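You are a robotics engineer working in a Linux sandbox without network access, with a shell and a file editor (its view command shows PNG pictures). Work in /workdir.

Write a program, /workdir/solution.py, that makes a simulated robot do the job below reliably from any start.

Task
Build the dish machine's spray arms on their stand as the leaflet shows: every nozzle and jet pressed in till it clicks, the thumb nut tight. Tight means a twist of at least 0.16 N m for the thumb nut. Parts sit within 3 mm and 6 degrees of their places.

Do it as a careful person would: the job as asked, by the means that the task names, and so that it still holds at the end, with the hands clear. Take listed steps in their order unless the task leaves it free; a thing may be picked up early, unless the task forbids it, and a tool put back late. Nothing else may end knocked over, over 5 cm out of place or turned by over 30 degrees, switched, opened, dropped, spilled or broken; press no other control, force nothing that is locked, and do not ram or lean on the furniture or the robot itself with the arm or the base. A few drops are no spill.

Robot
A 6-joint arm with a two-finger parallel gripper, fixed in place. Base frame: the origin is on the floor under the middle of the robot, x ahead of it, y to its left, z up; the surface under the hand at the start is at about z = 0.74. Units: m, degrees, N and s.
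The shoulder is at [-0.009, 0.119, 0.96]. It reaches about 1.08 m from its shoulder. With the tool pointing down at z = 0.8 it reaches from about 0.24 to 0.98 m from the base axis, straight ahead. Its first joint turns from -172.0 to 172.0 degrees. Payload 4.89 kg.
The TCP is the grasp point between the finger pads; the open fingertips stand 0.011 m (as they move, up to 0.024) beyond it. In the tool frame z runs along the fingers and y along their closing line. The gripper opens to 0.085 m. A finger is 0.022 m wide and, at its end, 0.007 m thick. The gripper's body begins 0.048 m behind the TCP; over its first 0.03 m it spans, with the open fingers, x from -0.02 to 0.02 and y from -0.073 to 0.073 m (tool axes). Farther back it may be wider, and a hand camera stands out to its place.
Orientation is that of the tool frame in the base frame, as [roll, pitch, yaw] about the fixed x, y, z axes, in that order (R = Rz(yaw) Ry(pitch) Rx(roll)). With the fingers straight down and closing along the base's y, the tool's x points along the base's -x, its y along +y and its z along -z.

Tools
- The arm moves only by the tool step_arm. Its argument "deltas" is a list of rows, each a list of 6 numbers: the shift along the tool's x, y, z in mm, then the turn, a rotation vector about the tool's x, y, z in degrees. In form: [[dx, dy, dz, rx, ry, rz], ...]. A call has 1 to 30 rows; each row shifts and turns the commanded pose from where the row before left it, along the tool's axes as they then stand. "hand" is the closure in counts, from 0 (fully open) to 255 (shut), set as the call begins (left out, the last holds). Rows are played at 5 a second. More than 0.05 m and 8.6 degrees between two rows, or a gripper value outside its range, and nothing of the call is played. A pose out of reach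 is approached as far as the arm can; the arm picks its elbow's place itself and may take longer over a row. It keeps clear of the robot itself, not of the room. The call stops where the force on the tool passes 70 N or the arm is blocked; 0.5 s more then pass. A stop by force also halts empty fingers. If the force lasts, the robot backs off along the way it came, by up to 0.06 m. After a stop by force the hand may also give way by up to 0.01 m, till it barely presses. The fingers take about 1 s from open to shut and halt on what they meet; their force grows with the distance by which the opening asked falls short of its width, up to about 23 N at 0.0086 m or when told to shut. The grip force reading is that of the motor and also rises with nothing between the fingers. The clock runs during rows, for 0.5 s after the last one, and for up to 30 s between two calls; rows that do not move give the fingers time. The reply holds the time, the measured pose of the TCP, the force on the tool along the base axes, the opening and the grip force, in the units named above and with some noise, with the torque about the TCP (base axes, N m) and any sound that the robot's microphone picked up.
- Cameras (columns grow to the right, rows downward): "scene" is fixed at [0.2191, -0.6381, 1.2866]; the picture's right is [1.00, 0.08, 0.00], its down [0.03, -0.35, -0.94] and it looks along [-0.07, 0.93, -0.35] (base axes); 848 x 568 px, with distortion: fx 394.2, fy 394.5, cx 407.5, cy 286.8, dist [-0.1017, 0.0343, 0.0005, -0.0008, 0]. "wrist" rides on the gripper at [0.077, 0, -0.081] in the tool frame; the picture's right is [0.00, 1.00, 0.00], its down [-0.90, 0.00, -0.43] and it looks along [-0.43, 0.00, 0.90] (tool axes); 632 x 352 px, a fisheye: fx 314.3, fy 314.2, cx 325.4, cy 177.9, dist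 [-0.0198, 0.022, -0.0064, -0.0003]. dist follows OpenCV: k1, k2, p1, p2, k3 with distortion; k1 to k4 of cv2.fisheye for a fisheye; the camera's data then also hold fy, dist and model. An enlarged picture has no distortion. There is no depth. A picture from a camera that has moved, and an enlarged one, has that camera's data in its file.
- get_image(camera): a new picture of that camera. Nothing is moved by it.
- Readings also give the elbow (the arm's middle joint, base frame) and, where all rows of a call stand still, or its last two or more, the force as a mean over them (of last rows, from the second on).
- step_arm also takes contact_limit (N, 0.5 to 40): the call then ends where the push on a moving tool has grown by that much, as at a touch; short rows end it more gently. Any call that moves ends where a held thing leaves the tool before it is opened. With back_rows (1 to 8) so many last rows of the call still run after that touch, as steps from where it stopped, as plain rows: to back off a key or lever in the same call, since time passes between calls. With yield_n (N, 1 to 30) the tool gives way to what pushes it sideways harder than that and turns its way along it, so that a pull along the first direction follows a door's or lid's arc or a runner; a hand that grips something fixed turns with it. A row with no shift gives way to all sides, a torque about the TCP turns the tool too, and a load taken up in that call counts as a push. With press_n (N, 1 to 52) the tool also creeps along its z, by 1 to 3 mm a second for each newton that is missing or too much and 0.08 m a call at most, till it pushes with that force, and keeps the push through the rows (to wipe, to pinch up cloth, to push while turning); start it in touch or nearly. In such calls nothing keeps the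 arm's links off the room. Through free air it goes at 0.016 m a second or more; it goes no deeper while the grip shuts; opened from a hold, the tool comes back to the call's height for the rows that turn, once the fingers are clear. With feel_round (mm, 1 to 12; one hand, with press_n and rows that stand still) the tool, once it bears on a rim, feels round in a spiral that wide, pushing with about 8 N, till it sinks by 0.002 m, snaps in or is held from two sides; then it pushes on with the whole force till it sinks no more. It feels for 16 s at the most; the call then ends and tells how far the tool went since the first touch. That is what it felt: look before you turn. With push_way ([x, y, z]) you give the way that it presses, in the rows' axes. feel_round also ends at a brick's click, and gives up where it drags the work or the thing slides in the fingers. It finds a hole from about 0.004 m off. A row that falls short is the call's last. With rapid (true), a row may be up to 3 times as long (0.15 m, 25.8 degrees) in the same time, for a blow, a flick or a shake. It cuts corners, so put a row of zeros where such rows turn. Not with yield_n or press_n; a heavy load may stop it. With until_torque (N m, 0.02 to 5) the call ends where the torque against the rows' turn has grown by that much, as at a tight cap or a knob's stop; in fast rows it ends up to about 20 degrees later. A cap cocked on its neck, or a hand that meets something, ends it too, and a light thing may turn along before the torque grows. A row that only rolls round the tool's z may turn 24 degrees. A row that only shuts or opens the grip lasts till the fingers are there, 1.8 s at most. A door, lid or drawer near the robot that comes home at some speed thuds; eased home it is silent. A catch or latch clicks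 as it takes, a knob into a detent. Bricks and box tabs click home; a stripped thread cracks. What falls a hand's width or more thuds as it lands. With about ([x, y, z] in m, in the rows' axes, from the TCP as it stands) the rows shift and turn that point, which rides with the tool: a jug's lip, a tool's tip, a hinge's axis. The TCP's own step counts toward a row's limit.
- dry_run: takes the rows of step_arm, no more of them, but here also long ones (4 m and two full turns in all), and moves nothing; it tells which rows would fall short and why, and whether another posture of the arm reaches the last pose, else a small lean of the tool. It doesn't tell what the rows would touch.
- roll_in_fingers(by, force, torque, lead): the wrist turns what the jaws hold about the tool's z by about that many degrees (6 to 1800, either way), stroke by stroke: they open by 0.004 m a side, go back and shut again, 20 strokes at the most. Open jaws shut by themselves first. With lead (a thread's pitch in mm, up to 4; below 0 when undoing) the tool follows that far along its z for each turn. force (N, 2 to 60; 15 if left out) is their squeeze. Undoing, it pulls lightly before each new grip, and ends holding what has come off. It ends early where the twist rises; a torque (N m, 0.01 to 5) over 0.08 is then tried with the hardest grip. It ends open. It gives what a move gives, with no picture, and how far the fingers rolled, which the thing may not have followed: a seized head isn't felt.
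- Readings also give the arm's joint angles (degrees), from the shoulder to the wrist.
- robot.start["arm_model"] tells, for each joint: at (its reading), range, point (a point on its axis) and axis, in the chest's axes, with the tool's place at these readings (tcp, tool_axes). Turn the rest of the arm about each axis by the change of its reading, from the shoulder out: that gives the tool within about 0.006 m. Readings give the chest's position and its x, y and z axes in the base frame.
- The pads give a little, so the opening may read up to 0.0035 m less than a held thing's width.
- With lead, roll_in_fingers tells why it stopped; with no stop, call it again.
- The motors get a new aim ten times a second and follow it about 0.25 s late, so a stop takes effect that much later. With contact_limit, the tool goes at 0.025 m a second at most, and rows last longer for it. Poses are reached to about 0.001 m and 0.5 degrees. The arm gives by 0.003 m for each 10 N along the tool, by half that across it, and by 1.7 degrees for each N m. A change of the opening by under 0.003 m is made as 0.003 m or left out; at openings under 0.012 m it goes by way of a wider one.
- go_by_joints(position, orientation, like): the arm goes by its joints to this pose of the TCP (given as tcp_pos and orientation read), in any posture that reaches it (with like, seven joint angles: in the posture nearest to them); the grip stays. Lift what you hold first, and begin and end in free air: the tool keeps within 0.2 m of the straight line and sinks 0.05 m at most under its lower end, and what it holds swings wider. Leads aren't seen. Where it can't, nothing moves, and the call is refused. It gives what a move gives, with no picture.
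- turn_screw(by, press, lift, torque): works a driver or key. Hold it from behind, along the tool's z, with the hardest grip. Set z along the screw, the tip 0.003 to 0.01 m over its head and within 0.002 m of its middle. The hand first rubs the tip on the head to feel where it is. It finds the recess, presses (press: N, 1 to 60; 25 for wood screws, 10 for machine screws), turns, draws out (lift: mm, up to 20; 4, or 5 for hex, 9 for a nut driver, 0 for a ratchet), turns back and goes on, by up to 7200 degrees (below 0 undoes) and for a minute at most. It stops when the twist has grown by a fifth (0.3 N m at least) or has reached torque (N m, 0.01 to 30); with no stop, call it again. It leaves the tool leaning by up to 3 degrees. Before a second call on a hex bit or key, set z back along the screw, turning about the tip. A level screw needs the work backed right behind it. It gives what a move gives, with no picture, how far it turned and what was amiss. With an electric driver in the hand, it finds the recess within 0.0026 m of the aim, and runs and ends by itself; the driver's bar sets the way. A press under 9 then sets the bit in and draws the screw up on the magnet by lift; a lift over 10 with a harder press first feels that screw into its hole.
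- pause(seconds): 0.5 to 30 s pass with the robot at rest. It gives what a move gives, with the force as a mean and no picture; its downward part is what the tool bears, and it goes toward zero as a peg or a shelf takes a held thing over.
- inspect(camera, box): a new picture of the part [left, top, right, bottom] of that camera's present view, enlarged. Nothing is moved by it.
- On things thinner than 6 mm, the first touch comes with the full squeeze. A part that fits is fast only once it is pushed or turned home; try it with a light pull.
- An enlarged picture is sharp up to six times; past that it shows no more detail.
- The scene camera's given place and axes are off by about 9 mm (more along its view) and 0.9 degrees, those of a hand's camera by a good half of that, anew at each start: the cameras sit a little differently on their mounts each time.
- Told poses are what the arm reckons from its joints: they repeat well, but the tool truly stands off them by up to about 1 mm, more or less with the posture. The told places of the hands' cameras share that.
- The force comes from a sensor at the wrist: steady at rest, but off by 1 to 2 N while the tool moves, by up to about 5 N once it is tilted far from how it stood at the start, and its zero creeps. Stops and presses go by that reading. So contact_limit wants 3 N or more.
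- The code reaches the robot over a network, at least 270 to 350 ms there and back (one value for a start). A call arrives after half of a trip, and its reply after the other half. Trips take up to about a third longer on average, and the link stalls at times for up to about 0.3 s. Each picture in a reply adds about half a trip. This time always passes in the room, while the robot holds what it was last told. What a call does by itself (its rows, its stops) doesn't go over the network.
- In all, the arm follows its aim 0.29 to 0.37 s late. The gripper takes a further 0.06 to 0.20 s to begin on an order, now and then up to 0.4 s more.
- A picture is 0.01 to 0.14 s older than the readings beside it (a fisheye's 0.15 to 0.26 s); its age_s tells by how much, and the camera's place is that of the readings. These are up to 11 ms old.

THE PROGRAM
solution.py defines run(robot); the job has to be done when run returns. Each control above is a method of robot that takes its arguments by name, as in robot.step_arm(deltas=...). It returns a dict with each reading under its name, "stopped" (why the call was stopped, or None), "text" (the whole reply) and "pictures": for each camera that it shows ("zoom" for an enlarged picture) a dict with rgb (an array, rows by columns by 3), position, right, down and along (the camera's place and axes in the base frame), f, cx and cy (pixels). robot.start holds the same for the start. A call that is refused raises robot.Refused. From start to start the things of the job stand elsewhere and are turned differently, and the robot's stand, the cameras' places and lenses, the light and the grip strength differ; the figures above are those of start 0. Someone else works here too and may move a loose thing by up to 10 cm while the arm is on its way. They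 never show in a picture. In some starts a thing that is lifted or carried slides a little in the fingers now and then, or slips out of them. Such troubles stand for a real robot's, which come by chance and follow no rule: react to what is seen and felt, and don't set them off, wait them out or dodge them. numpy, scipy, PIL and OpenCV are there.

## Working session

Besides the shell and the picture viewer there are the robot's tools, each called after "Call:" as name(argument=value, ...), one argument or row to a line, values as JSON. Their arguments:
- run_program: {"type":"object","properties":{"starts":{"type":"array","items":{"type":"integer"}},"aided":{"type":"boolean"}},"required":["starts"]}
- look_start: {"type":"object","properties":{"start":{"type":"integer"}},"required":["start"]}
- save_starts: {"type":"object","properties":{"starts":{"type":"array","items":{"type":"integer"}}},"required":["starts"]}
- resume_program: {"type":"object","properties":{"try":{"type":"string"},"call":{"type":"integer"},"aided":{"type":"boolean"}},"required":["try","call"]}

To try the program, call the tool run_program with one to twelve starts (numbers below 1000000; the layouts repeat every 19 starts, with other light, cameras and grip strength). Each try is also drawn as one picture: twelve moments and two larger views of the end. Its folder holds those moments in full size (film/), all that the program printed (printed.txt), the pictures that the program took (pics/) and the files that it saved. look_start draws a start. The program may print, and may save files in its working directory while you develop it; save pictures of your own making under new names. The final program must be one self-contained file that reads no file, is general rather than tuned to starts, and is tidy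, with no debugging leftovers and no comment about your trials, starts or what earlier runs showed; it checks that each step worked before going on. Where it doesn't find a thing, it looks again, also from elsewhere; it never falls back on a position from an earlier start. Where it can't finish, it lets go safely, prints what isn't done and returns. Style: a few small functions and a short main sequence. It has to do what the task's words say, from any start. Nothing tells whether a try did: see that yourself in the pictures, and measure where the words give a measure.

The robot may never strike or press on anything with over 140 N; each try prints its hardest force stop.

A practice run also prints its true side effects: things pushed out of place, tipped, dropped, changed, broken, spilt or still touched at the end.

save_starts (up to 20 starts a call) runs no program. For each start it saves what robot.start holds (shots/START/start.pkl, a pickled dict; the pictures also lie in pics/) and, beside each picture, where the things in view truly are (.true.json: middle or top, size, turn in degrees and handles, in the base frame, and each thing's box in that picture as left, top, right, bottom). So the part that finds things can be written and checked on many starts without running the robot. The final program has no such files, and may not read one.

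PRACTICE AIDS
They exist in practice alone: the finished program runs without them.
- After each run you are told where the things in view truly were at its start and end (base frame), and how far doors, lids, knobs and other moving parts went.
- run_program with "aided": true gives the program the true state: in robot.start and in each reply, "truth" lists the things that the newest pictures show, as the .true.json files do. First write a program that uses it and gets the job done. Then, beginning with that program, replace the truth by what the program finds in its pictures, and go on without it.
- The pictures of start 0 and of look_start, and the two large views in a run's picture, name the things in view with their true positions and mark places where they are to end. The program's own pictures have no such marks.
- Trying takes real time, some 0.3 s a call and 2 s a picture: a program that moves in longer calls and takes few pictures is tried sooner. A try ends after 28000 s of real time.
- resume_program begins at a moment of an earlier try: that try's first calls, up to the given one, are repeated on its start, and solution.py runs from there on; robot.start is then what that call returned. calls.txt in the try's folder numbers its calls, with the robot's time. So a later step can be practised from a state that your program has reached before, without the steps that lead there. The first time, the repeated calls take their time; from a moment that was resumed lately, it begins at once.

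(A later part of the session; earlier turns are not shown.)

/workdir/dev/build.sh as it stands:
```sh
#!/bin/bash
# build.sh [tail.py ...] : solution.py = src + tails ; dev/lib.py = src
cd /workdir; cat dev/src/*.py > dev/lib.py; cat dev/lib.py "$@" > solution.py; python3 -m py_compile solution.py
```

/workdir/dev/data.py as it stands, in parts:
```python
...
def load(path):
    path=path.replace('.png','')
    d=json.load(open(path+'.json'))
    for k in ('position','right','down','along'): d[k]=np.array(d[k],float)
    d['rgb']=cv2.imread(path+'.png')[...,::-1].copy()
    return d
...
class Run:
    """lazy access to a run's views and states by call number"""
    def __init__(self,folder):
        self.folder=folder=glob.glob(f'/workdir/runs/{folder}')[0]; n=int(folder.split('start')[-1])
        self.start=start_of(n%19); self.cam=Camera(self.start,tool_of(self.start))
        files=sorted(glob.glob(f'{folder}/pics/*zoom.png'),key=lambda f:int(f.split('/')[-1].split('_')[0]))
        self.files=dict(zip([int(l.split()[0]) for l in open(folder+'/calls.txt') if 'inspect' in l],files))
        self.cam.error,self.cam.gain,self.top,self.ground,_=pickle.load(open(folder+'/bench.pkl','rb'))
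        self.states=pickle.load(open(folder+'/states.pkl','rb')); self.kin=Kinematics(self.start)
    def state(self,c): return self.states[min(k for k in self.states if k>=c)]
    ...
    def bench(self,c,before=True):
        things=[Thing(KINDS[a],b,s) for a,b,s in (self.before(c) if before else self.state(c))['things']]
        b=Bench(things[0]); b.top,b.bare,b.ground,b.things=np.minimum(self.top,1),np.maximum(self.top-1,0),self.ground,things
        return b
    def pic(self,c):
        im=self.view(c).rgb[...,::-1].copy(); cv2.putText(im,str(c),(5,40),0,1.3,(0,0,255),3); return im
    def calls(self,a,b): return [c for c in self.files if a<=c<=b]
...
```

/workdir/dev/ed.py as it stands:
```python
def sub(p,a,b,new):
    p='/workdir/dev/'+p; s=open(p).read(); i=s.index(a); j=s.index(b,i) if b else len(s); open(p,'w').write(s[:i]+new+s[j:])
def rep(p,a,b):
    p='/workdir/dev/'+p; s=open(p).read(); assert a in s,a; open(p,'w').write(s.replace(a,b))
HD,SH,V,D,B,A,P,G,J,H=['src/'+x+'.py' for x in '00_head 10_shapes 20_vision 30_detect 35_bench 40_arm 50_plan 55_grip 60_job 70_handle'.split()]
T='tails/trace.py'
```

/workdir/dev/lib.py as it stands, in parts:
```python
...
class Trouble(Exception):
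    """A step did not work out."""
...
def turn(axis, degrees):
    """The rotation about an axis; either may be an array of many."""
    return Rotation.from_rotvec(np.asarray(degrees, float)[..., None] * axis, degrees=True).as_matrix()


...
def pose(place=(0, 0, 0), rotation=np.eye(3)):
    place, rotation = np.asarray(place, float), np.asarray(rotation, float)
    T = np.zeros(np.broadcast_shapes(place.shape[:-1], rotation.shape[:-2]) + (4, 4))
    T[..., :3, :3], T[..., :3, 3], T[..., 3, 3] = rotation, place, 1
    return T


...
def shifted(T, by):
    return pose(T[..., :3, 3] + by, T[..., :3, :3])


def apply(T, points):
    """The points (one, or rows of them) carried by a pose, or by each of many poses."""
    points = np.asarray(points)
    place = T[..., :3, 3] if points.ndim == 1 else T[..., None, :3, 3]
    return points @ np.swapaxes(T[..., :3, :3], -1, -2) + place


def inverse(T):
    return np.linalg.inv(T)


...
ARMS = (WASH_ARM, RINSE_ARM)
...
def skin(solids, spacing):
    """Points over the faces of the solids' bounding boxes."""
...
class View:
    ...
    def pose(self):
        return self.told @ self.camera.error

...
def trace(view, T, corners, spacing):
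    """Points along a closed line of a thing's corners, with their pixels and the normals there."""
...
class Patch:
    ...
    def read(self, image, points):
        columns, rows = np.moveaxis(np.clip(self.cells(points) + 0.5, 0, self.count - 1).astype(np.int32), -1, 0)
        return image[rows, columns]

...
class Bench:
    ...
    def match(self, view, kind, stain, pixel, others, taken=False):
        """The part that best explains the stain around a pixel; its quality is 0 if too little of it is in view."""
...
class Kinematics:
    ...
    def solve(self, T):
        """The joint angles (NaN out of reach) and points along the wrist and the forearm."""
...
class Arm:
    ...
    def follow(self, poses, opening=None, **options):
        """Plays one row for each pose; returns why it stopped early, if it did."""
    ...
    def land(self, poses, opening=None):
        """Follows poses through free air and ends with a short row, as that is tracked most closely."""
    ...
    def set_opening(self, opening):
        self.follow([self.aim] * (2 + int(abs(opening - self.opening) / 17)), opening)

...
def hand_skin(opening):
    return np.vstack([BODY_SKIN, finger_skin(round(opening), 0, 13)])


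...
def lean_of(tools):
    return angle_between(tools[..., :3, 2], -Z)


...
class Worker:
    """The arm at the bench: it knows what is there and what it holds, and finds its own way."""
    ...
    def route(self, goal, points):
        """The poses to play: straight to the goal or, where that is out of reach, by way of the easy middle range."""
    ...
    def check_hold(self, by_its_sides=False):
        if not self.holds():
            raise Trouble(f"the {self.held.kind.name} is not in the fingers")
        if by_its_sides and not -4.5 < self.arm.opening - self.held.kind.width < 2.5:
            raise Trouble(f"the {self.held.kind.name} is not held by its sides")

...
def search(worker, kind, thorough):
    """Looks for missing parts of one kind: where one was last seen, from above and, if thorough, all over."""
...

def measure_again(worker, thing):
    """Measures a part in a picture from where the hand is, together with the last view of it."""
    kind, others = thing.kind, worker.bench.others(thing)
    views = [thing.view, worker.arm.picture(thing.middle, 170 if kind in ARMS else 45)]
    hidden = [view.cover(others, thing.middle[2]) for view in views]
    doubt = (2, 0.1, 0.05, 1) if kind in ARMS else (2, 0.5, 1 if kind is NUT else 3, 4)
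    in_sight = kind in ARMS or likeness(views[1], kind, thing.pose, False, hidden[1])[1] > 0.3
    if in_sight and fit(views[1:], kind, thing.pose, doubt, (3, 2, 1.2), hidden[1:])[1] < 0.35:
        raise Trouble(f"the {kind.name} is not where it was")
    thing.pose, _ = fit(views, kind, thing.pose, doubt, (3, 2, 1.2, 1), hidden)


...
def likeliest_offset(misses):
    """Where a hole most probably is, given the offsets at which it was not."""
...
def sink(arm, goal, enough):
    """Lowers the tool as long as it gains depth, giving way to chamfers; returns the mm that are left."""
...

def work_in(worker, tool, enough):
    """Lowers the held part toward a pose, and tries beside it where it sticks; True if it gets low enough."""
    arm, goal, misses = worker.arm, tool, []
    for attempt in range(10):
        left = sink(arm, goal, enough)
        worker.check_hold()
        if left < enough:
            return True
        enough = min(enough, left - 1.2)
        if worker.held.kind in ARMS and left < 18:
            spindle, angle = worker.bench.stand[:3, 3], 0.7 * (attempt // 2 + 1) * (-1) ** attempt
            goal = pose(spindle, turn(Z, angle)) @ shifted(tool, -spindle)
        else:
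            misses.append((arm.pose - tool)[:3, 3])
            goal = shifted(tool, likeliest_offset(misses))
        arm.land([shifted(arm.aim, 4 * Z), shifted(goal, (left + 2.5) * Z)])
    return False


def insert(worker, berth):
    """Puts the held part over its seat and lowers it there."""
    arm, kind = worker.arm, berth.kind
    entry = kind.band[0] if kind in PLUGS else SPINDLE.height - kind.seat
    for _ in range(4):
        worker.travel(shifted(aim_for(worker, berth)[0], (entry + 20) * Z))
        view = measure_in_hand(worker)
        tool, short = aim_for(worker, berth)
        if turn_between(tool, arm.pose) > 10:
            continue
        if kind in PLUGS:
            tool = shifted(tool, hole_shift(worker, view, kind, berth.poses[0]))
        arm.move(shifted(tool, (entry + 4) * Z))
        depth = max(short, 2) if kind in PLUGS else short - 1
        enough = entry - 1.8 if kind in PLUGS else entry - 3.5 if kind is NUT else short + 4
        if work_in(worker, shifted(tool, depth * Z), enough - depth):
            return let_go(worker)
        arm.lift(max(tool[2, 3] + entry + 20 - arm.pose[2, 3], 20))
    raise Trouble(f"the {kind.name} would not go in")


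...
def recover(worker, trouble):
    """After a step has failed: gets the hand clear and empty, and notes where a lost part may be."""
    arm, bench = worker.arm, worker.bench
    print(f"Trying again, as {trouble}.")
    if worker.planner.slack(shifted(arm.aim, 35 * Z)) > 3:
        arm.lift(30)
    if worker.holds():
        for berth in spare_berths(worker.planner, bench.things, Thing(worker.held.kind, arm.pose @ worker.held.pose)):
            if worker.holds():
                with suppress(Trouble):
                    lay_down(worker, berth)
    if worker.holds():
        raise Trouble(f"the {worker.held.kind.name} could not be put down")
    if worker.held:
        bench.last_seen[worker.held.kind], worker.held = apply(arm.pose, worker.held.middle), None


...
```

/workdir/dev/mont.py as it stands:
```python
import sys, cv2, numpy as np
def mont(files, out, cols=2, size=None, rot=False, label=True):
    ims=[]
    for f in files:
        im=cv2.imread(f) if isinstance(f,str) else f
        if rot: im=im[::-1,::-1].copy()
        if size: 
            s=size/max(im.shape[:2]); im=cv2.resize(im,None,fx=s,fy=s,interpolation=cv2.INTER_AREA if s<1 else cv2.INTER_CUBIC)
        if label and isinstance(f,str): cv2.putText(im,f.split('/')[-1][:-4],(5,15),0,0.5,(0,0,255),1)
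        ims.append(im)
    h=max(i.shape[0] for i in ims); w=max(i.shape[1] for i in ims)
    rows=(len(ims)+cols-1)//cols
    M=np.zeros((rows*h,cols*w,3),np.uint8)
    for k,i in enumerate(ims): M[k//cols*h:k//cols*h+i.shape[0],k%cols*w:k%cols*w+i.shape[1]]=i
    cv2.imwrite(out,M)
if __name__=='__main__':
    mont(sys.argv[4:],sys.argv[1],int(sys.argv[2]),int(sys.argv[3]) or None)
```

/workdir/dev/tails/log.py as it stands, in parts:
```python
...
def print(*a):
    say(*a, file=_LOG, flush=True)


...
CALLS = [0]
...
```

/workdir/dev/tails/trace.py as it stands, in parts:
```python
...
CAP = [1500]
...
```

```bash
cd /workdir && cat > /tmp/st3.py <<'E'
import re,glob,sys
for f in sorted(sum((glob.glob(f'/workdir/runs/{r}_*/trace.txt') for r in sys.argv[1:]),[])):
    L=open(f).read().split('\n'); s=[];kind=None
    for i,l in enumerate(L):
        m=re.search(r'examine -> ([a-z ]+) \[',l)
        if m: kind=m.group(1)
        if 'sink ->' in l: s.append(i)
        if 'work_in' in l:
            if len(s)>3 and kind not in('wash nozzle','rinse jet'):
                print(f.split('/')[-2],kind); print('\n'.join(x[:140] for x in L[s[0]-2:i+2]))
            s=[]
E
python3 /tmp/st3.py 029 030
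```

```text
029_start42 wash arm
[119] measure_in_hand -> mid [10.2 -0.1 22.8] slant 29.9 skew -0.1 q0.80 w36.0
[121] measure_in_hand -> mid [10.1 -0.1 22.9] slant 29.9 skew -0.1 q0.73 w36.0
[126] sink -> left 78.9 at [459.8 276.4] track [-0.4  0.6]
[129] sink -> left 80.5 at [460.8 274.2] track [ 0.4 -1.1]
[137] sink -> left 66.6 at [459.8 276.3] track [-0.9  0.7]
[140] sink -> left 67.5 at [459.9 276.3] track [-0.8  0.7]
[143] sink -> left 70.9 at [460.1 276.6] track [-0.8  1. ]
[148] sink -> left 59.1 at [460.  276.4] track [-0.9  0.8]
[151] sink -> left 59.6 at [460.2 276.4] track [-0.7  0.8]
[154] sink -> left 62.0 at [459.2 275.4] track [-0.7  0.3]
[159] sink -> left 1.4 at [460.2 276.2] track [-0.5  0.9]
[159] work_in -> True lean 30T off [0.  0.4 1.4] enough 5.0 F [ 0.6 -2.5 -1.9]
[163] height_over_seat -> wash arm 0.6
029_start56 spacer sleeve
[539] measure_in_hand -> mid [-0.6 -0.  21.7] slant 30.1 skew 0.2 q0.99 w25.9
[541] measure_in_hand -> mid [-0.4 -0.1 21.3] slant 30.1 skew 0.4 q0.96 w25.9
[545] sink -> left 56.5 at [643.2 289.2] track [-0.6 -0.1]
[548] sink -> left 57.5 at [644.1 288.9] track [-0.2 -0.6]
[551] sink -> left 57.9 at [644.4 289.7] track [ 0.4 -0.3]
[555] sink -> left 2.2 at [643.4 289.7] track [ 0.1 -0.6]
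[555] work_in -> True lean 30T off [-0.4  0.4  2.2] enough 5.0 F [-0.5 -1.2  1.5]
[559] height_over_seat -> spacer sleeve 0.6
029_start56 thumb nut
[754] measure_in_hand -> mid [-0.  -0.2 14.5] slant 0.0 skew -0.9 q0.92 w34.0
[756] measure_in_hand -> mid [-0.2 -0.2 14.7] slant 0.0 skew -1.4 q0.99 w34.0
[761] sink -> left 13.6 at [651.4 296.7] track [-0.3  0.4]
[764] sink -> left 15.2 at [653.1 295.2] track [ 0.9 -0.6]
[767] sink -> left 13.3 at [651.3 296.3] track [-0.4  0.7]
[770] sink -> left 14.7 at [652.8 295.4] track [ 0.3 -0.9]
[773] sink -> left 13.5 at [651.8 296.8] track [-0.7  0.2]
[778] sink -> left 9.6 at [650.8 296.9] track [-0.7  1.6]
[778] work_in -> True lean 1T off [-0.9  0.6  9.6] enough 12.5 F [-4.7  2.2  1.1]
[782] height_over_seat -> thumb nut 9.0
030_start57 wash arm
[81] measure_in_hand -> mid [ 1.2 -0.1 18.9] slant 37.6 skew 0.4 q0.81 w36.0
[83] measure_in_hand -> mid [ 1.4 -0.1 18.8] slant 37.6 skew 0.4 q0.74 w36.0
[89] sink -> left 30.4 at [571.2 375.9] track [ 0.5 -0.1]
[96] sink -> left 16.1 at [570.2 376.4] track [0.3 0.4]
[101] sink -> left 12.3 at [570.6 376.5] track [-0.2  0.4]
[104] sink -> left 14.0 at [570.6 375.5] track [ 0.2 -0.2]
[110] sink -> left 14.3 at [570.6 376.4] track [-0.3  0.2]
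[113] sink -> left 17.4 at [570.6 375.3] track [ 0.3 -0.3]
[116] sink -> left 19.4 at [571.2 376. ] track [ 0.2 -0.3]
[119] sink -> left 20.9 at [570.1 376.5] track [0.2 0.5]
[122] sink -> left 24.4 at [570.8 375.8] track [0.6 0.6]
[126] sink -> left 2.2 at [570.8 376.2] track [0.9 1. ]
[126] work_in -> True lean 38T off [0.1 0.2 2.2] enough 5.0 F [-1.8  0.4 -0.8]
[130] height_over_seat -> wash arm 0.4
030_start66 wash arm
[121] measure_in_hand -> mid [19.5 -0.  27.6] slant 29.8 skew -0.0 q0.83 w36.1
[123] measure_in_hand -> mid [19.3 -0.  27.4] slant 29.8 skew -0.0 q0.78 w36.1
[126] sink -> left 79.6 at [558.7 248.4] track [0.2 0.6]
[129] sink -> left 79.4 at [558.2 247.8] track [-0.1  0.5]
[132] sink -> left 80.5 at [559.5 246.3] track [ 0.2 -1. ]
[135] sink -> left 79.9 at [559.3 248. ] track [-0.2  0.4]
[138] sink -> left 80.3 at [558.4 246.9] track [0.1 0.1]
[141] sink -> left 1.5 at [556.9 249.3] track [-0.6  0.5]
[141] work_in -> True lean 30T off [-1.6  1.5  1.5] enough 5.0 F [ 1.1  0.1 -2.9]
[145] height_over_seat -> wash arm 0.6
```

```bash
cd /workdir/dev && python3 - <<'E'
from ed import *
sub(H,'def work_in(','def insert(','''def work_in(worker, tool, enough):
    """Lowers the held part toward a pose, and tries beside it where it sticks; True if it gets low enough."""
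    arm, goal, misses, lowest = worker.arm, tool, [], np.inf
    while len(misses) < 12:
        left = sink(arm, goal, enough)
        worker.check_hold()
        if left < enough:
            return True
        if left < lowest - 4:
            lowest, misses = left, []
        enough = min(enough, left - 1.2)
        misses.append((arm.pose - tool)[:3, 3])
        if worker.held.kind in ARMS and left < 18:
            spindle, angle = worker.bench.stand[:3, 3], 0.7 * ((len(misses) + 1) // 2) * (-1) ** len(misses)
            goal = pose(spindle, turn(Z, angle)) @ shifted(tool, -spindle)
        else:
            goal = shifted(tool, likeliest_offset(misses))
        arm.land([shifted(arm.aim, 4 * Z), shifted(goal, (left + 2.5) * Z)])
    return False


''')
E
cat > tails/drop.py <<'E'


_travel = Worker.travel
_RNG = []
DROP = {"arm": 0.0, "small": 0.5}
_DROPPED = {}
CAP[0] = 2200


def _dropping(self, goal, opening=None):
    if not _RNG:
        _RNG.append(np.random.default_rng(int(self.arm.robot.start["pictures"]["wrist"]["rgb"].sum())))
    rng = _RNG[0]
    h = self.held
    far = np.linalg.norm((goal - self.arm.aim)[:2, 3]) > 40
    if h and far and rng.random() < DROP["arm" if h.kind in ARMS else "small"] and _DROPPED.get(h.kind, 0) < max(h.kind.count, 2):
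        _DROPPED[h.kind] = _DROPPED.get(h.kind, 0) + 1
        poses = self.route(goal, np.vstack([hand_skin(self.arm.opening), apply(h.pose, skin(h.kind.solids, 10))]))
        k = int(rng.integers(1, len(poses)))
        self.arm.follow(poses[:k])
        self.arm.follow(poses[k:k + 2] + [poses[k:k + 2][-1]], self.arm.opening + 14)
        print(f"[{CALLS[0]}] FORCED DROP {h.kind.name} row {k}/{len(poses)} at {apply(self.arm.pose, h.middle)} stand frame {apply(inverse(self.bench.stand) @ self.arm.pose, h.middle)}")
        self.arm.set_opening(0)
        raise Trouble("it was dropped")
    return _travel(self, goal, opening)


Worker.travel = _dropping
E
cd .. && dev/build.sh dev/tails/log.py dev/tails/trace.py dev/tails/drop.py
```

```text
(no output)
```

Call:
run_program(
  starts=[0,1,2,3,6,10],
)

```text
start 0: the program ran to its end; ended at 3855 s after 1428 calls; force stops 0; side effects: wa bearing on the floor; picture: runs/031_start0/film.png
truly, at the start (base frame, m): wash arm middle [0.582, 0.525, 0.751], turned -16.0 degrees; rinse arm middle [0.269, 0.591, 0.748], turned -135.0 degrees; thrust bearing middle [0.547, 0.293, 0.748], turned 2.0 degrees; spacer sleeve middle [0.813, 0.435, 0.757], turned 3.0 degrees; top washer middle [0.587, 0.135, 0.744], turned -27.0 degrees; wash nozzle middle [0.742, 0.285, 0.75], turned 115.0 degrees; wash nozzle middle [0.788, -0.046, 0.75], turned 56.0 degrees; wash nozzle middle [0.83, 0.009, 0.75], turned 51.0 degrees; wash nozzle middle [0.903, 0.276, 0.75], turned -95.0 degrees; wash nozzle middle [0.64, 0.152, 0.75], turned -23.0 degrees; wash nozzle middle [0.756, 0.245, 0.75], turned -70.0 degrees; rinse jet middle [0.723, 0.03, 0.756], turned 62.0 degrees; rinse jet middle [0.704, 0.355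, 0.748], turned -150.0 degrees; rinse jet middle [0.849, 0.082, 0.756], turned 56.0 degrees; rinse jet middle [0.812, 0.133, 0.756], turned -140.0 degrees; thumb nut middle [0.919, 0.017, 0.749], turned -94.0 degrees
truly, at the end (base frame, m): wash arm middle [0.582, 0.525, 0.751], turned -16.0 degrees; rinse arm middle [0.269, 0.591, 0.748], turned -135.0 degrees; spacer sleeve middle [0.813, 0.435, 0.757], turned 3.0 degrees; top washer middle [0.607, 0.101, 0.744], turned 25.0 degrees; wash nozzle middle [0.742, 0.285, 0.75], turned 115.0 degrees; wash nozzle middle [0.788, -0.046, 0.75], turned 56.0 degrees; wash nozzle middle [0.83, 0.009, 0.75], turned 51.0 degrees; wash nozzle middle [0.903, 0.276, 0.75], turned -95.0 degrees; wash nozzle middle [0.64, 0.152, 0.75], turned -23.0 degrees; wash nozzle middle [0.756, 0.245, 0.75], turned -70.0 degrees; rinse jet middle [0.723, 0.03, 0.756], turned 62.0 degrees; rinse jet middle [0.704, 0.355, 0.748], turned -150.0 degrees; rinse jet middle [0.849, 0.082, 0.756], turned 56.0 degrees; rinse jet middle [0.812, 0.133, 0.756], turned -140.0 degrees; thumb nut middle [0.919, 0.017, 0.749], turned -94.0 degrees
done 0 troubles 12 | Stopped, as the thrust bearing could not be fitted. Not done: thrust bearing, wash arm, wash nozzle, spacer sleeve, rinse arm, rinse jet, top washer,

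start 1: the program ran to its end; ended at 4898 s after 1833 calls; force stops 0; side effects: wa nut on the floor; picture: runs/031_start1/film.png
truly, at the start (base frame, m): wash arm middle [0.481, 0.458, 0.751], turned 158.0 degrees; rinse arm middle [0.294, 0.664, 0.748], turned -138.0 degrees; thrust bearing middle [0.717, 0.273, 0.745], turned -102.0 degrees; spacer sleeve middle [0.972, 0.05, 0.757], turned -133.0 degrees; top washer middle [0.59, 0.191, 0.744], turned -7.0 degrees; wash nozzle middle [0.784, -0.011, 0.758], turned 39.0 degrees; wash nozzle middle [1.004, 0.084, 0.75], turned -74.0 degrees; wash nozzle middle [0.603, 0.274, 0.758], turned -165.0 degrees; wash nozzle middle [0.644, 0.107, 0.75], turned 75.0 degrees; wash nozzle middle [0.627, -0.042, 0.75], turned -174.0 degrees; wash nozzle middle [0.79, -0.121, 0.75], turned 69.0 degrees; rinse jet middle [0.704, -0.068, 0.748], turned 173.0 degrees; rinse jet middle [0.745, -0.095, 0.748], turned 154.0 degrees; rinse jet middle [0.653, 0.149, 0.748], turned 161.0 degrees; rinse jet middle [0.717, 0.132, 0.748], turned 70.0 degrees; thumb nut middle [0.569, 0.074, 0.749], turned -7.0 degrees
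truly, at the end (base frame, m): wash arm middle [0.58, 0.297, 0.781], turned 135.0 degrees; rinse arm middle [0.58, 0.298, 0.834], turned -135.0 degrees; thrust bearing middle [0.579, 0.297, 0.765], turned -79.0 degrees; spacer sleeve middle [0.581, 0.297, 0.809], turned -133.0 degrees; top washer middle [0.58, 0.297, 0.847], turned -58.0 degrees; wash nozzle middle [0.545, 0.332, 0.795], turned 75.0 degrees; wash nozzle middle [0.68, 0.198, 0.795], turned -91.0 degrees; wash nozzle middle [0.616, 0.262, 0.796], turned 16.0 degrees; wash nozzle middle [0.481, 0.396, 0.795], turned 131.0 degrees; wash nozzle middle [0.648, 0.23, 0.795], turned -60.0 degrees; wash nozzle middle [0.513, 0.364, 0.795], turned 18.0 degrees; rinse jet middle [0.648, 0.366, 0.846], turned 152.0 degrees; rinse jet middle [0.541, 0.26, 0.846], turned 123.0 degrees; rinse jet middle [0.512, 0.23, 0.846], turned -1.0 degrees; rinse jet middle [0.618, 0.336, 0.846], turned 150.0 degrees
done 15 troubles 22 | Stopped, as the thumb nut could not be fitted. Not done: thumb nut.

start 2: the program ran to its end; ended at 1097 s after 470 calls; force stops 0; side effects: wa nozzle4 on the floor; wa jet3 on the floor; picture: runs/031_start2/film.png
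truly, at the start (base frame, m): wash arm middle [0.445, 0.454, 0.751], turned -21.0 degrees; rinse arm middle [0.222, 0.583, 0.748], turned 70.0 degrees; thrust bearing middle [0.548, 0.039, 0.745], turned 5.0 degrees; spacer sleeve middle [0.838, -0.109, 0.753], turned -138.0 degrees; top washer middle [0.467, 0.081, 0.744], turned -61.0 degrees; wash nozzle middle [0.978, 0.06, 0.75], turned 156.0 degrees; wash nozzle middle [0.646, -0.19, 0.75], turned -157.0 degrees; wash nozzle middle [0.637, 0.072, 0.75], turned 58.0 degrees; wash nozzle middle [0.953, -0.001, 0.75], turned 153.0 degrees; wash nozzle middle [0.54, -0.087, 0.75], turned 11.0 degrees; wash nozzle middle [0.72, -0.079, 0.75], turned -88.0 degrees; rinse jet middle [0.679, 0.308, 0.748], turned 39.0 degrees; rinse jet middle [0.903, -0.028, 0.748], turned -32.0 degrees; rinse jet middle [0.585, 0.132, 0.754], turned -124.0 degrees; rinse jet middle [0.526, -0.048, 0.748], turned 109.0 degrees; thumb nut middle [0.683, -0.002, 0.757], turned 128.0 degrees
truly, at the end (base frame, m): wash arm middle [0.508, 0.226, 0.781], turned -45.0 degrees; rinse arm middle [0.222, 0.583, 0.748], turned 70.0 degrees; spacer sleeve middle [0.838, -0.109, 0.753], turned -138.0 degrees; top washer middle [0.467, 0.081, 0.744], turned -61.0 degrees; wash nozzle middle [0.978, 0.06, 0.75], turned 156.0 degrees; wash nozzle middle [0.534, 0.109, 0.75], turned 6.0 degrees; wash nozzle middle [0.473, 0.262, 0.795], turned -86.0 degrees; wash nozzle middle [0.953, -0.001, 0.75], turned 153.0 degrees; wash nozzle middle [0.659, -0.126, 0.75], turned -70.0 degrees; rinse jet middle [0.679, 0.308, 0.748], turned 39.0 degrees; rinse jet middle [0.903, -0.028, 0.748], turned -32.0 degrees; rinse jet middle [0.66, 0.212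, 0.748], turned 50.0 degrees; thumb nut middle [0.683, -0.002, 0.757], turned 128.0 degrees
done 3 troubles 14 | Stopped, as the wash nozzle could not be fitted. Not done: wash nozzle, spacer sleeve, rinse arm, rinse jet, top washer, thumb nut.

start 3: the program ran to its end; ended at 2481 s after 997 calls; force stops 0; side effects: none; picture: runs/031_start3/film.png
truly, at the start (base frame, m): wash arm middle [0.173, 0.616, 0.751], turned 61.0 degrees; rinse arm middle [0.253, 0.418, 0.748], turned -117.0 degrees; thrust bearing middle [0.367, 0.158, 0.745], turned 7.0 degrees; spacer sleeve middle [0.493, 0.0, 0.753], turned -51.0 degrees; top washer middle [0.539, 0.287, 0.744], turned 0.0 degrees; wash nozzle middle [0.804, 0.153, 0.75], turned -1.0 degrees; wash nozzle middle [0.651, 0.259, 0.75], turned 169.0 degrees; wash nozzle middle [0.453, -0.003, 0.75], turned 155.0 degrees; wash nozzle middle [0.76, 0.095, 0.758], turned -161.0 degrees; wash nozzle middle [0.467, 0.057, 0.75], turned 179.0 degrees; wash nozzle middle [0.769, 0.219, 0.75], turned -87.0 degrees; rinse jet middle [0.701, -0.045, 0.748], turned 38.0 degrees; rinse jet middle [0.804, 0.045, 0.748], turned 170.0 degrees; rinse jet middle [0.556, 0.047, 0.756], turned -122.0 degrees; rinse jet middle [0.492, 0.1, 0.748], turned -64.0 degrees; thumb nut middle [0.573, -0.081, 0.749], turned 114.0 degrees
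truly, at the end (base frame, m): wash arm middle [0.438, 0.296, 0.781], turned 135.0 degrees; rinse arm middle [0.438, 0.297, 0.834], turned -135.0 degrees; thrust bearing middle [0.438, 0.297, 0.765], turned -10.0 degrees; spacer sleeve middle [0.439, 0.297, 0.809], turned -134.0 degrees; top washer middle [0.446, 0.473, 0.744], turned 11.0 degrees; wash nozzle middle [0.371, 0.364, 0.795], turned -29.0 degrees; wash nozzle middle [0.403, 0.332, 0.796], turned -177.0 degrees; wash nozzle middle [0.506, 0.229, 0.795], turned -52.0 degrees; wash nozzle middle [0.538, 0.197, 0.795], turned 7.0 degrees; wash nozzle middle [0.474, 0.261, 0.795], turned -109.0 degrees; wash nozzle middle [0.339, 0.395, 0.795], turned 150.0 degrees; rinse jet middle [0.399, 0.259, 0.846], turned -27.0 degrees; rinse jet middle [0.37, 0.229, 0.846], turned 15.0 degrees; rinse jet middle [0.498, 0.31, 0.748], turned 19.0 degrees; rinse jet middle [0.476, 0.335, 0.846], turned 31.0 degrees; thumb nut middle [0.573, -0.081, 0.749], turned 114.0 degrees
done 13 troubles 27 | Stopped, as the rinse jet could not be fitted. Not done: rinse jet, top washer, thumb nut.

start 6: the program ran to its end; ended at 5731 s after 2203 calls; force stops 0; side effects: none; picture: runs/031_start6/film.png
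truly, at the start (base frame, m): wash arm middle [0.562, 0.218, 0.751], turned -63.0 degrees; rinse arm middle [0.583, -0.015, 0.748], turned -178.0 degrees; thrust bearing middle [0.742, -0.25, 0.745], turned 7.0 degrees; spacer sleeve middle [0.536, -0.389, 0.757], turned -150.0 degrees; top washer middle [0.595, -0.321, 0.75], turned -86.0 degrees; wash nozzle middle [0.607, -0.149, 0.75], turned -96.0 degrees; wash nozzle middle [0.532, -0.514, 0.758], turned 68.0 degrees; wash nozzle middle [0.506, -0.621, 0.75], turned -123.0 degrees; wash nozzle middle [0.662, -0.24, 0.75], turned -3.0 degrees; wash nozzle middle [0.703, -0.639, 0.75], turned 20.0 degrees; wash nozzle middle [0.503, -0.237, 0.75], turned -44.0 degrees; rinse jet middle [0.598, -0.545, 0.756], turned 63.0 degrees; rinse jet middle [0.461, -0.236, 0.748], turned 113.0 degrees; rinse jet middle [0.773, -0.454, 0.748], turned -58.0 degrees; rinse jet middle [0.385, -0.592, 0.748], turned 68.0 degrees; thumb nut middle [0.646, -0.654, 0.749], turned -90.0 degrees
truly, at the end (base frame, m): wash arm middle [0.57, -0.2, 0.781], turned -90.0 degrees; rinse arm middle [0.57, -0.199, 0.834], turned -180.0 degrees; thrust bearing middle [0.57, -0.2, 0.765], turned 0.0 degrees; spacer sleeve middle [0.57, -0.2, 0.809], turned -161.0 degrees; top washer middle [0.57, -0.2, 0.847], turned 46.0 degrees; wash nozzle middle [0.57, -0.25, 0.795], turned -180.0 degrees; wash nozzle middle [0.571, -0.295, 0.795], turned 155.0 degrees; wash nozzle middle [0.571, -0.34, 0.795], turned 34.0 degrees; wash nozzle middle [0.57, -0.15, 0.795], turned -105.0 degrees; rinse jet middle [0.474, -0.2, 0.846], turned 120.0 degrees; rinse jet middle [0.516, -0.199, 0.846], turned -65.0 degrees; rinse jet middle [0.624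, -0.199, 0.846], turned -163.0 degrees; thumb nut middle [0.62, -0.53, 0.761], turned -108.0 degrees
 1387, in from_above
    arm.move(high_pose(heading), FULL_OPENING)
    ~~~~~~~~^^^^^^^^^^^^^^^^^^^^^^^^^^^^^^^^^^
  File "solution.py", line 995, in move
    self.land(self.line(self.aim, goal), opening)
    ~~~~~~~~~^^^^^^^^^^^^^^^^^^^^^^^^^^^^^^^^^^^^
  File "solution.py", line 985, in land
    stopped = self.follow([*poses[:-1], shifted(goal, 3 * Z), goal, goal], opening)
  File "solution.py", line 964, in follow
    stopped = self.call("step_arm", deltas=rows[first:first + 30], **options)
  File "solution.py", line 2097, in _call2
    raise RuntimeError('call cap')
RuntimeError: call cap

done 15 troubles 44 |

start 10: the program ran to its end; ended at 5086 s after 2083 calls; force stops 0; side effects: wa jet2 on the floor; picture: runs/031_start10/film.png
truly, at the start (base frame, m): wash arm middle [0.796, -0.244, 0.751], turned 137.0 degrees; rinse arm middle [0.569, -0.238, 0.748], turned -175.0 degrees; thrust bearing middle [0.536, -0.58, 0.745], turned -66.0 degrees; spacer sleeve middle [0.34, -0.384, 0.757], turned -58.0 degrees; top washer middle [0.359, -0.466, 0.744], turned 71.0 degrees; wash nozzle middle [0.282, -0.767, 0.75], turned -106.0 degrees; wash nozzle middle [0.389, -0.547, 0.75], turned 24.0 degrees; wash nozzle middle [0.428, -0.403, 0.75], turned -30.0 degrees; wash nozzle middle [0.371, -0.785, 0.75], turned -75.0 degrees; wash nozzle middle [0.2, -0.458, 0.75], turned 11.0 degrees; wash nozzle middle [0.303, -0.64, 0.758], turned -80.0 degrees; rinse jet middle [0.242, -0.697, 0.748], turned 180.0 degrees; rinse jet middle [0.26, -0.487, 0.756], turned -127.0 degrees; rinse jet middle [0.143, -0.589, 0.748], turned -167.0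 degrees; rinse jet middle [0.192, -0.631, 0.748], turned -135.0 degrees; thumb nut middle [0.282, -0.849, 0.749], turned -105.0 degrees
truly, at the end (base frame, m): wash arm middle [0.545, -0.403, 0.781], turned -135.0 degrees; rinse arm middle [0.545, -0.403, 0.834], turned -45.0 degrees; thrust bearing middle [0.545, -0.403, 0.765], turned -76.0 degrees; spacer sleeve middle [0.545, -0.403, 0.809], turned -49.0 degrees; top washer middle [0.359, -0.467, 0.744], turned 72.0 degrees; wash nozzle middle [0.581, -0.368, 0.795], turned 2.0 degrees; wash nozzle middle [0.644, -0.304, 0.796], turned -73.0 degrees; wash nozzle middle [0.612, -0.336, 0.796], turned 140.0 degrees; wash nozzle middle [0.447, -0.502, 0.795], turned 16.0 degrees; wash nozzle middle [0.51, -0.438, 0.796], turned 12.0 degrees; wash nozzle middle [0.478, -0.47, 0.796], turned 106.0 degrees; rinse jet middle [0.584, -0.441, 0.846], turned -89.0 degrees; rinse jet middle [0.507, -0.365, 0.846], turned -134.0 degrees; rinse jet middle [0.211, -0.237, 0.008], turned 74.0 degrees; rinse jet middle [0.478, -0.335, 0.846], turned -44.0 degrees; thumb nut middle [0.282, -0.849, 0.749], turned -105.0 degrees
done 13 troubles 34 | Stopped, as the rinse jet could not be fitted. Not done: rinse jet, top washer, thumb nut.
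```

```bash
cd /workdir; for d in runs/031_start*; do echo "== $d"; grep "FORCED\|^Trying\|DONE\|^Stopped" $d/trace.txt | grep -v "it was dropped" | sed 's/Trying again, as/  !/; s/install -> //; s/ t [0-9]* cpu.*//; s/FORCED DROP/D/; s/stand frame//' | cut -c1-100 | uniq -c | sed 's/^ *//' | grep -v DONE ; done
```

```text
== runs/031_start0
1 [69] D thrust bearing row 6/9 at [580.3 368.  892.9]  [ -0.5  -0.1 151.7]
11   ! no loose thrust bearing was found.
1 Stopped, as the thrust bearing could not be fitted. Not done: thrust bearing, wash arm, wash nozzle,
== runs/031_start1
1 [81] D rinse jet row 5/14 at [499.2 262.7 859.9]  [ 32.7  81.1 119.1]
1 [99] D rinse jet row 3/16 at [620.8 193.3 806.7]  [-102.2   43.9   65.9]
1 [184] D wash nozzle row 13/16 at [614.1 261.4 827.5]  [-49.3   0.6  86.7]
1 [207] D wash nozzle row 18/30 at [716.4 286.5 806.8]  [-103.7  -89.6   66. ]
1 [249] D wash nozzle row 2/18 at [703.8 332.4 860.8]  [ -62.3 -113.   120. ]
1 [390] D spacer sleeve row 4/16 at [841.1 133.2 836.1]  [-300.3  -69.8   95.4]
1 [412] D spacer sleeve row 4/14 at [775.6 176.3 851.7]  [-223.6  -53.8  111. ]
1 [490] D rinse jet row 8/20 at [649.6 280.1 847.4]  [-61.  -37.7 106.7]
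1 [575] D rinse jet row 13/19 at [372.3 354.3 801.9]  [187.2 106.3  61.1]
1 [661] D top washer row 5/9 at [580.  297.  890.8]  [ -0.   -0.4 150. ]
1 [703] D thumb nut row 7/11 at [579.6 297.5 895.2]  [  0.6  -0.4 154.4]
11   ! no loose thumb nut was found.
1 Stopped, as the thumb nut could not be fitted. Not done: thumb nut.
== runs/031_start10
1 [65] D wash nozzle row 2/18 at [ 443.6 -527.5  807.9]  [-160.8  -14.2   66.4]
4   ! the wash nozzle is no longer there.
1 [141] D thrust bearing row 9/10 at [ 547.2 -403.8  893.4]  [ -0.1  -0.3 152. ]
1 [244] D wash nozzle row 11/22 at [ 431.2 -518.6  825.3]  [-163.3    0.9   83.8]
1 [266] D wash nozzle row 3/13 at [ 307.8 -505.   794.9]  [-240.7   97.9   53.4]
1 [314] D wash nozzle row 22/28 at [ 525.3 -552.2  795.6]  [-120.7  -89.5   54.2]
1 [364] D wash nozzle row 14/15 at [ 506.7 -587.4  792.9]  [-158.8 -101.2   51.5]
2   ! the wash nozzle is no longer there.
1 [426] D wash nozzle row 6/17 at [ 500.8 -317.9  865. ]  [ 28.1  93.1 123.6]
4   ! the wash nozzle is no longer there.
1 [656] D spacer sleeve row 1/10 at [ 376.1 -388.9  826.8]  [-110.3  131.4   85.3]
1 [717] D rinse jet row 13/20 at [ 440.6 -405.9  863.1]  [-76.8  73.7 121.6]
1 [777] D rinse jet row 10/19 at [ 564.3 -484.3  866.7]  [-45.  -69.3 125.2]
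1 [799] D rinse jet row 8/26 at [ 379.7 -426.6  831.5]  [-134.4  102.2   90. ]
1 [821] D rinse jet row 1/17 at [ 388.2 -349.9  861.4]  [-74.1 150.4 120. ]
12   ! no loose rinse jet was found.
1 Stopped, as the rinse jet could not be fitted. Not done: rinse jet, top washer, thumb nut.
== runs/031_start2
1 [61] D rinse jet row 3/9 at [683.3 184.1 795.2]  [-153.3  -92.9   54.2]
1 [170] D wash nozzle row 6/20 at [563.1 149.5 824.2]  [-92.7  16.5  83.3]
1 [220] D wash nozzle row 21/22 at [544.4 191.  830.7]  [-50.1   0.3  89.7]
1 [242] D wash nozzle row 3/18 at [539.8 -21.8 797.2]  [-197.2  154.2   56.3]
1 [286] D wash nozzle row 5/7 at [ 661.7 -125.4  794.4]  [-356.7  141.4   53.4]
1   ! the wash nozzle is no longer there.
2   ! the arm did not get there (it fell short).
1   ! the wash nozzle is no longer there.
2   ! the arm did not get there (it fell short).
1   ! the wash nozzle is no longer there.
2   ! the arm did not get there (it fell short).
1 Stopped, as the wash nozzle could not be fitted. Not done: wash nozzle, spacer sleeve, rinse arm, ri
== runs/031_start3
1 [175] D wash nozzle row 7/15 at [555.9 389.3 863.7]  [ -17.2 -147.5  122.7]
1 [213] D wash nozzle row 10/12 at [ 686.9 -127.8  793.1]  [-475.6  125.3   52.2]
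1 [235] D wash nozzle row 23/26 at [474.2 261.8 827.4]  [-49.6   0.4  86.4]
1 [271] D wash nozzle row 5/20 at [404.9 351.  893.8]  [ 62.4 -13.6 152.9]
1   ! the fingers met something over the wash nozzle.
1 [330] D wash nozzle row 7/17 at [715.2 222.6 794.5]  [-247.7 -142.3   53.5]
1 [352] D wash nozzle row 13/18 at [384.8 357.  855.2]  [ 80.9  -3.6 114.2]
1 [599] D rinse jet row 13/31 at [552.3 188.7 836.2]  [-156.5   -3.2   95.2]
1 [634] D rinse jet row 18/23 at [490.1 310.2 876.1]  [-26.6 -45.1 135.1]
3   ! there is no room to grip the rinse jet.
1 [694] D rinse jet row 6/34 at [682.7 -56.5 802.9]  [-422.1   77.9   62. ]
1 [730] D rinse jet row 23/28 at [614.6 303.2 792.9]  [-119.6 -128.1   51.9]
1   ! the rinse jet is not in the fingers.
12   ! there is no room to grip the rinse jet.
1 Stopped, as the rinse jet could not be fitted. Not done: rinse jet, top washer, thumb nut.
== runs/031_start6
1 [61] D wash nozzle row 6/8 at [721.7 -96.2 792.3]  [ 104.6 -151.9   51.9]
1 [111] D top washer row 4/18 at [ 631.2 -170.4  830.2]  [ 30.1 -61.7  89.7]
1 [129] D thrust bearing row 9/11 at [ 569.8 -199.4  891.5]  [  0.9  -0.3 151.1]
1 [187] D wash nozzle row 17/19 at [ 570.7 -249.7  829. ]  [-49.5  -1.4  88.5]
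1 [205] D wash nozzle row 1/9 at [ 589.1 -280.6  832.8]  [-80.3 -19.9  92.4]
1 [223] D wash nozzle row 3/23 at [ 538.7 -471.3  797.7]  [-271.2   29.8   57.2]
1 [248] D wash nozzle row 3/19 at [ 689.2 -118.   797.1]  [  82.6 -119.5   56.6]
1 [284] D wash nozzle row 13/24 at [ 608.2 -180.8  886.5]  [ 19.5 -38.7 146.1]
1 [548] D rinse jet row 5/25 at [ 442.3 -498.6  806. ]  [-298.8  126.1   65.6]
2   ! the rinse jet is not in the fingers.
1 [622] D rinse jet row 4/22 at [ 619.4 -387.   810.6]  [-186.6  -50.6   70.2]
3   ! there is no room to grip the rinse jet.
1 [671] D rinse jet row 23/44 at [ 531.3 -199.3  888.8]  [  0.8  38.2 148.3]
1   ! the rinse jet is not in the fingers.
1 [760] D rinse jet row 3/23 at [ 499.8 -340.7  803.9]  [-140.7   69.2   63.5]
1   ! the rinse jet is no longer there.
1   ! the rinse jet is not where it was.
11   ! the rinse jet is no longer there.
2   ! there is no room to grip the rinse jet.
1 [1168] D thumb nut row 5/16 at [ 613.4 -465.2  836.5]  [-264.8  -44.8   96.1]
1   ! the thumb nut is no longer there.
9   ! no loose thumb nut was found.
```

```bash
cd /workdir && cat > /tmp/sl.py <<'E'
import sys,re,glob; sys.path.insert(0,'/workdir/dev')
from data import *
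for f in sorted(sum((glob.glob(f'/workdir/runs/{r}_*/trace.txt') for r in sys.argv[1:]),[])):
    L=open(f).read().split('\n')
    if not glob.glob(f.replace('trace.txt','states.pkl')): continue
    S=pickle.load(open(f.replace('trace.txt','states.pkl'),'rb'))
    for i,l in enumerate(L):
        m=re.match(r'  \[(\d+)\] step_arm n(\d+) .* pos \[(.*?)\] F.*row (\d+): the held thing left',l)
        if m:
            c=int(m.group(1)); p=np.array(m.group(3).split(),float); s=S[max(k for k in S if k<c)]
            st=s['things'][0][1]
            pick=[x for x in L[:i] if 'measure_again' in x][-1]
            q=np.array(re.search(r'> [a-z ]+\[(.*?)\]',pick).group(1).split(),float)
            print(f.split('/')[-2],c,s['held'] and s['held'][0],'row',m.group(4),'/',m.group(2),'stand frame',apply(inverse(st),p),'from pick %.0f'%np.linalg.norm((p-q)[:2]))
E
python3 /tmp/sl.py 025 026 029 030 031; grep -n -B3 -A6 "not in the fingers" runs/029_start54/trace.txt runs/030_start59/trace.txt | cut -c1-150
```

```text
025_start11 491 rinse jet row 15 / 21 stand frame [-58.4  94.1 147. ] from pick 205
029_start51 308 wash nozzle row 3 / 3 stand frame [-455.8 -105.    85.7] from pick 13
029_start51 526 rinse jet row 6 / 22 stand frame [ -90.1 -112.1   81.4] from pick 13
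029_start55 186 wash nozzle row 9 / 24 stand frame [ 93.6 -55.6  89. ] from pick 25
029_start55 285 wash nozzle row 9 / 20 stand frame [275.3  41.1  72.1] from pick 204
029_start56 95 wash arm row 3 / 3 stand frame [142.7  95.3  55.5] from pick 21
030_start57 308 wash nozzle row 18 / 21 stand frame [213.7 118.4  67. ] from pick 580
030_start59 447 rinse jet row 3 / 3 stand frame [-175.6 -135.4   57.4] from pick 12
030_start60 152 wash nozzle row 8 / 23 stand frame [ 70.  -97.2 115.6] from pick 60
030_start65 418 rinse jet row 5 / 22 stand frame [-105.3  -93.1   79.2] from pick 14
031_start3 775 rinse jet row 3 / 3 stand frame [-413.2   51.    60.6] from pick 9
031_start6 568 rinse jet row 3 / 3 stand frame [-147.2   92.3   56.3] from pick 12
031_start6 587 rinse jet row 3 / 3 stand frame [-150.    93.6   56.1] from pick 12
031_start6 718 rinse jet row 9 / 14 stand frame [273.2 -77.4  37.5] from pick 259
runs/029_start54/trace.txt-106-[312] examine -> spacer sleeve [439.5 207.2 758.1] tilt 0 q0.78
runs/029_start54/trace.txt-107-[312] take lean 30T cost 0.1 room 10 cover 15.5
runs/029_start54/trace.txt-108-[315] measure_again -> spacer sleeve [439.6 207.1 758.2] tilt 0 q0.78
runs/029_start54/trace.txt:109:Trying again, as the spacer sleeve is not in the fingers.
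runs/029_start54/trace.txt-110-[323] height_over_seat -> spacer sleeve None
runs/029_start54/trace.txt-111-[333] examine -> spacer sleeve [467.5 150.7 758.3] tilt 0 q0.81
runs/029_start54/trace.txt-112-[333] take lean 30T cost 0.1 room 10 cover 15.5
runs/029_start54/trace.txt-113-[335] measure_again -> spacer sleeve [467.6 150.8 758.2] tilt 1 q0.81
runs/029_start54/trace.txt-114-[340] measure_in_hand -> mid [-0.8  0.1 22.9] slant 29.9 skew 0.0 q1.00 w26.0
runs/029_start54/trace.txt-115-[342] measure_in_hand -> mid [-0.7  0.1 22.8] slant 29.9 skew -0.1 q0.95 w26.0
--
runs/030_start59/trace.txt-163-[441] take lean 22U cost 4.6 room 10 cover 8.0
runs/030_start59/trace.txt-164-[443] measure_again -> rinse jet [733.6 207.6 750.4] tilt 91 q0.95
runs/030_start59/trace.txt-165-  [447] step_arm n3 {} pos [728.  197.1 798.8] F [ 0.2  1.1 -0.5] T [-0.15, 0.0, -0.09] w 0.0 stop stopped in row 3: th
runs/030_start59/trace.txt:166:Trying again, as the rinse jet is not in the fingers.
runs/030_start59/trace.txt-167-[452] height_over_seat -> rinse jet None
runs/030_start59/trace.txt-168-[460] examine -> rinse jet [737.3 206.1 750.1] tilt 90 q0.91
runs/030_start59/trace.txt-169-[460] take lean 23U cost 5.1 room 10 cover 7.5
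runs/030_start59/trace.txt-170-[462] measure_again -> rinse jet [737.3 206.  750.2] tilt 91 q0.91
runs/030_start59/trace.txt-171-[468] measure_in_hand -> mid [-3.5  0.1 21.8] slant 67.3 skew 0.3 q0.97 w15.6
runs/030_start59/trace.txt-172-[468] hole_shift -> [ 0.5 -0.5  0. ]
```

```bash
cd /workdir && sed -n '/^\[286\] FORCED/,$p' runs/031_start2/trace.txt | cut -c1-190 | head -40; sed -n '/^\[170\] FORCED/,/^\[286\]/p' runs/031_start2/trace.txt | grep "examine\|FORCED\|search\|text" | cut -c1-170
```

```text
[286] FORCED DROP wash nozzle row 5/7 at [ 661.7 -125.4  794.4] stand frame [-356.7  141.4   53.4]
Trying again, as it was dropped.
[292] height_over_seat -> wash nozzle None
[292] sweep 
[320] sweep 
[336] search -> wash nozzle [array([954. ,   0.8, 751.1]), array([980.8,  59.1, 751. ]), array([534. , 111.4, 750.8]), array([ 661.1, -124.9,  751. ])] lacking 5
[350] sweep 
[366] search -> rinse jet [array([679.8, 310.4, 748.9]), array([904.5, -27.1, 749. ]), array([662. , 211.2, 748.9])] lacking 4
Trying again, as the wash nozzle is no longer there.
Trying again, as the arm did not get there (it fell short).
Trying again, as the arm did not get there (it fell short).
[383] height_over_seat -> wash nozzle None
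[393] sweep 
[409] search -> wash nozzle [array([954. ,   0.8, 751.1]), array([980.8,  59.1, 751. ]), array([534.2, 111.6, 750.4]), array([ 660.6, -125. ,  750.9])] lacking 5
Trying again, as the wash nozzle is no longer there.
Trying again, as the arm did not get there (it fell short).
Trying again, as the arm did not get there (it fell short).
[426] height_over_seat -> wash nozzle None
[440] sweep 
[456] search -> wash nozzle [array([954. ,   0.8, 751.1]), array([980.8,  59.1, 751. ]), array([533.4, 110.6, 750.4]), array([ 661.1, -124.9,  750.7])] lacking 5
Trying again, as the wash nozzle is no longer there.
Trying again, as the arm did not get there (it fell short).
Trying again, as the arm did not get there (it fell short).
Stopped, as the wash nozzle could not be fitted. Not done: wash nozzle, spacer sleeve, rinse arm, rinse jet, top washer, thumb nut.
[170] FORCED DROP wash nozzle row 6/20 at [563.1 149.5 824.2] stand frame [-92.7  16.5  83.3]
[186] examine -> wash nozzle [514.5  65.5 752. ] tilt 90 q0.99
[212] examine -> wash nozzle [ 648.5 -188.8  751.7] tilt 93 q0.82
[220] FORCED DROP wash nozzle row 21/22 at [544.4 191.  830.7] stand frame [-50.1   0.3  89.7]
[234] examine -> wash nozzle [537.6 -87.7 751.6] tilt 88 q0.90
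     text: joints allow a turn about the tool's z of: [210.0, -130.0] | heard: thud
[242] FORCED DROP wash nozzle row 3/18 at [539.8 -21.8 797.2] stand frame [-197.2  154.2   56.3]
     text: mean force: [0.53, 0.62, -0.71] | joints allow a turn about the tool's z of: [210.0, -130.0] | heard: thud, thud
[274] search -> wash nozzle [array([722.1, -78.5, 750.9]), array([953.5,   1. , 751. ]), array([980.1,  59.6, 750.9]), array([534. , 111.4, 750.8])] lacking 5
[278] examine -> wash nozzle [722.1 -78.8 751.4] tilt 89 q0.95
[286] FORCED DROP wash nozzle row 5/7 at [ 661.7 -125.4  794.4] stand frame [-356.7  141.4   53.4]
```

```bash
cd /workdir && sed -n '/^\[220\] FORCED/,/^\[274\]/p' runs/031_start2/trace.txt | cut -c1-200; sed -n '/^\[366\] search/,/^\[383\]/p' runs/031_start2/trace.txt | cut -c1-200; cat > /tmp/a.py <<'E'
import sys; sys.path.insert(0,'/workdir/dev')
from data import *
r=Run('031_start2')
mont([r.pic(c) for c in r.calls(230,256)][:9],'/workdir/v/a.png',3,450)
for c in range(364,384):
    if c in r.states:
        s=r.states[c]; print(c,s['aim'][:3,3],lean_of(s['aim']).round(),r.kin.solve(s['aim'])[0])
E
python3 /tmp/a.py
```

```text
[220] FORCED DROP wash nozzle row 21/22 at [544.4 191.  830.7] stand frame [-50.1   0.3  89.7]
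Trying again, as it was dropped.
[226] height_over_seat -> wash nozzle None
[234] examine -> wash nozzle [537.6 -87.7 751.6] tilt 88 q0.90
[234] take lean 28U cost 6.4 room 6 cover 9.5
[236] measure_again -> wash nozzle [537.6 -87.5 751.5] tilt 91 q0.90
     text: joints allow a turn about the tool's z of: [210.0, -130.0] | heard: thud
[242] FORCED DROP wash nozzle row 3/18 at [539.8 -21.8 797.2] stand frame [-197.2  154.2   56.3]
     text: mean force: [0.53, 0.62, -0.71] | joints allow a turn about the tool's z of: [210.0, -130.0] | heard: thud, thud
Trying again, as it was dropped.
[248] height_over_seat -> wash nozzle None
[258] sweep 
[274] search -> wash nozzle [array([722.1, -78.5, 750.9]), array([953.5,   1. , 751. ]), array([980.1,  59.6, 750.9]), array([534. , 111.4, 750.8])] lacking 5
[366] search -> rinse jet [array([679.8, 310.4, 748.9]), array([904.5, -27.1, 749. ]), array([662. , 211.2, 748.9])] lacking 4
Trying again, as the wash nozzle is no longer there.
Trying again, as the arm did not get there (it fell short).
Trying again, as the arm did not get there (it fell short).
[383] height_over_seat -> wash nozzle None
366 [  95.6  530.9 1139.7] 12.0 [ 70.7  -3.4  97.5 105.8  88.1  -8.8]
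367 [ 187.   414.1 1104.6] 10.0 [ 52.  -16.3 112.  104.   85.  -28. ]
368 [ 141.8  471.7 1127.9] 10.0 [ 62.3 -10.2 104.6 104.4  86.9 -17.3]
369 [ 179.7  421.8 1119.3] 10.0 [ 53.7 -16.1 110.  103.2  85.4 -23.5]
370 [ 141.8  471.7 1127.9] 10.0 [ 62.3 -10.2 104.6 104.4  86.9 -17.3]
371 [ 211.4  399.9 1103.6] 9.0 [ 50.9 -16.4 112.3 104.7  89.8  -4.9]
372 [ 164.8  448.2 1127.9] 10.0 [ 58.7 -12.6 106.2 103.2  87.8 -13. ]
373 [ 164.7  448.8 1158.3] 10.0 [ 58.9 -12.4 101.6  98.4  88.  -12.8]
374 [ 208.2  418.8 1148.9] 12.0 [ 52.5 -16.2 106.8 102.8  89.2  -9.9]
375 [ 164.7  448.8 1158.3] 10.0 [ 58.9 -12.4 101.6  98.4  88.  -12.8]
376 [ 165.1  448.8 1188. ] 9.0 [ 59.  -12.   96.8  93.9  88.4 -12.5]
377 [ 213.7  414.1 1173.3] 12.0 [ 48.8 -16.5 102.9  96.9  84.5 -19.3]
378 [ 165.1  448.8 1188. ] 9.0 [ 59.  -12.   96.8  93.9  88.4 -12.5]
379 [ 165.   448.  1217.7] 9.0 [ 59.  -11.6  92.1  89.6  88.3 -12.4]
381 [542.7 179.  933.5] 35.0 [-11.6   5.1 124.6 128.9  55.  -91.3]
383 [554.8 183.  933.2] 35.0 [  -4.    21.3   95.3   87.3   70.  -148.6]
```

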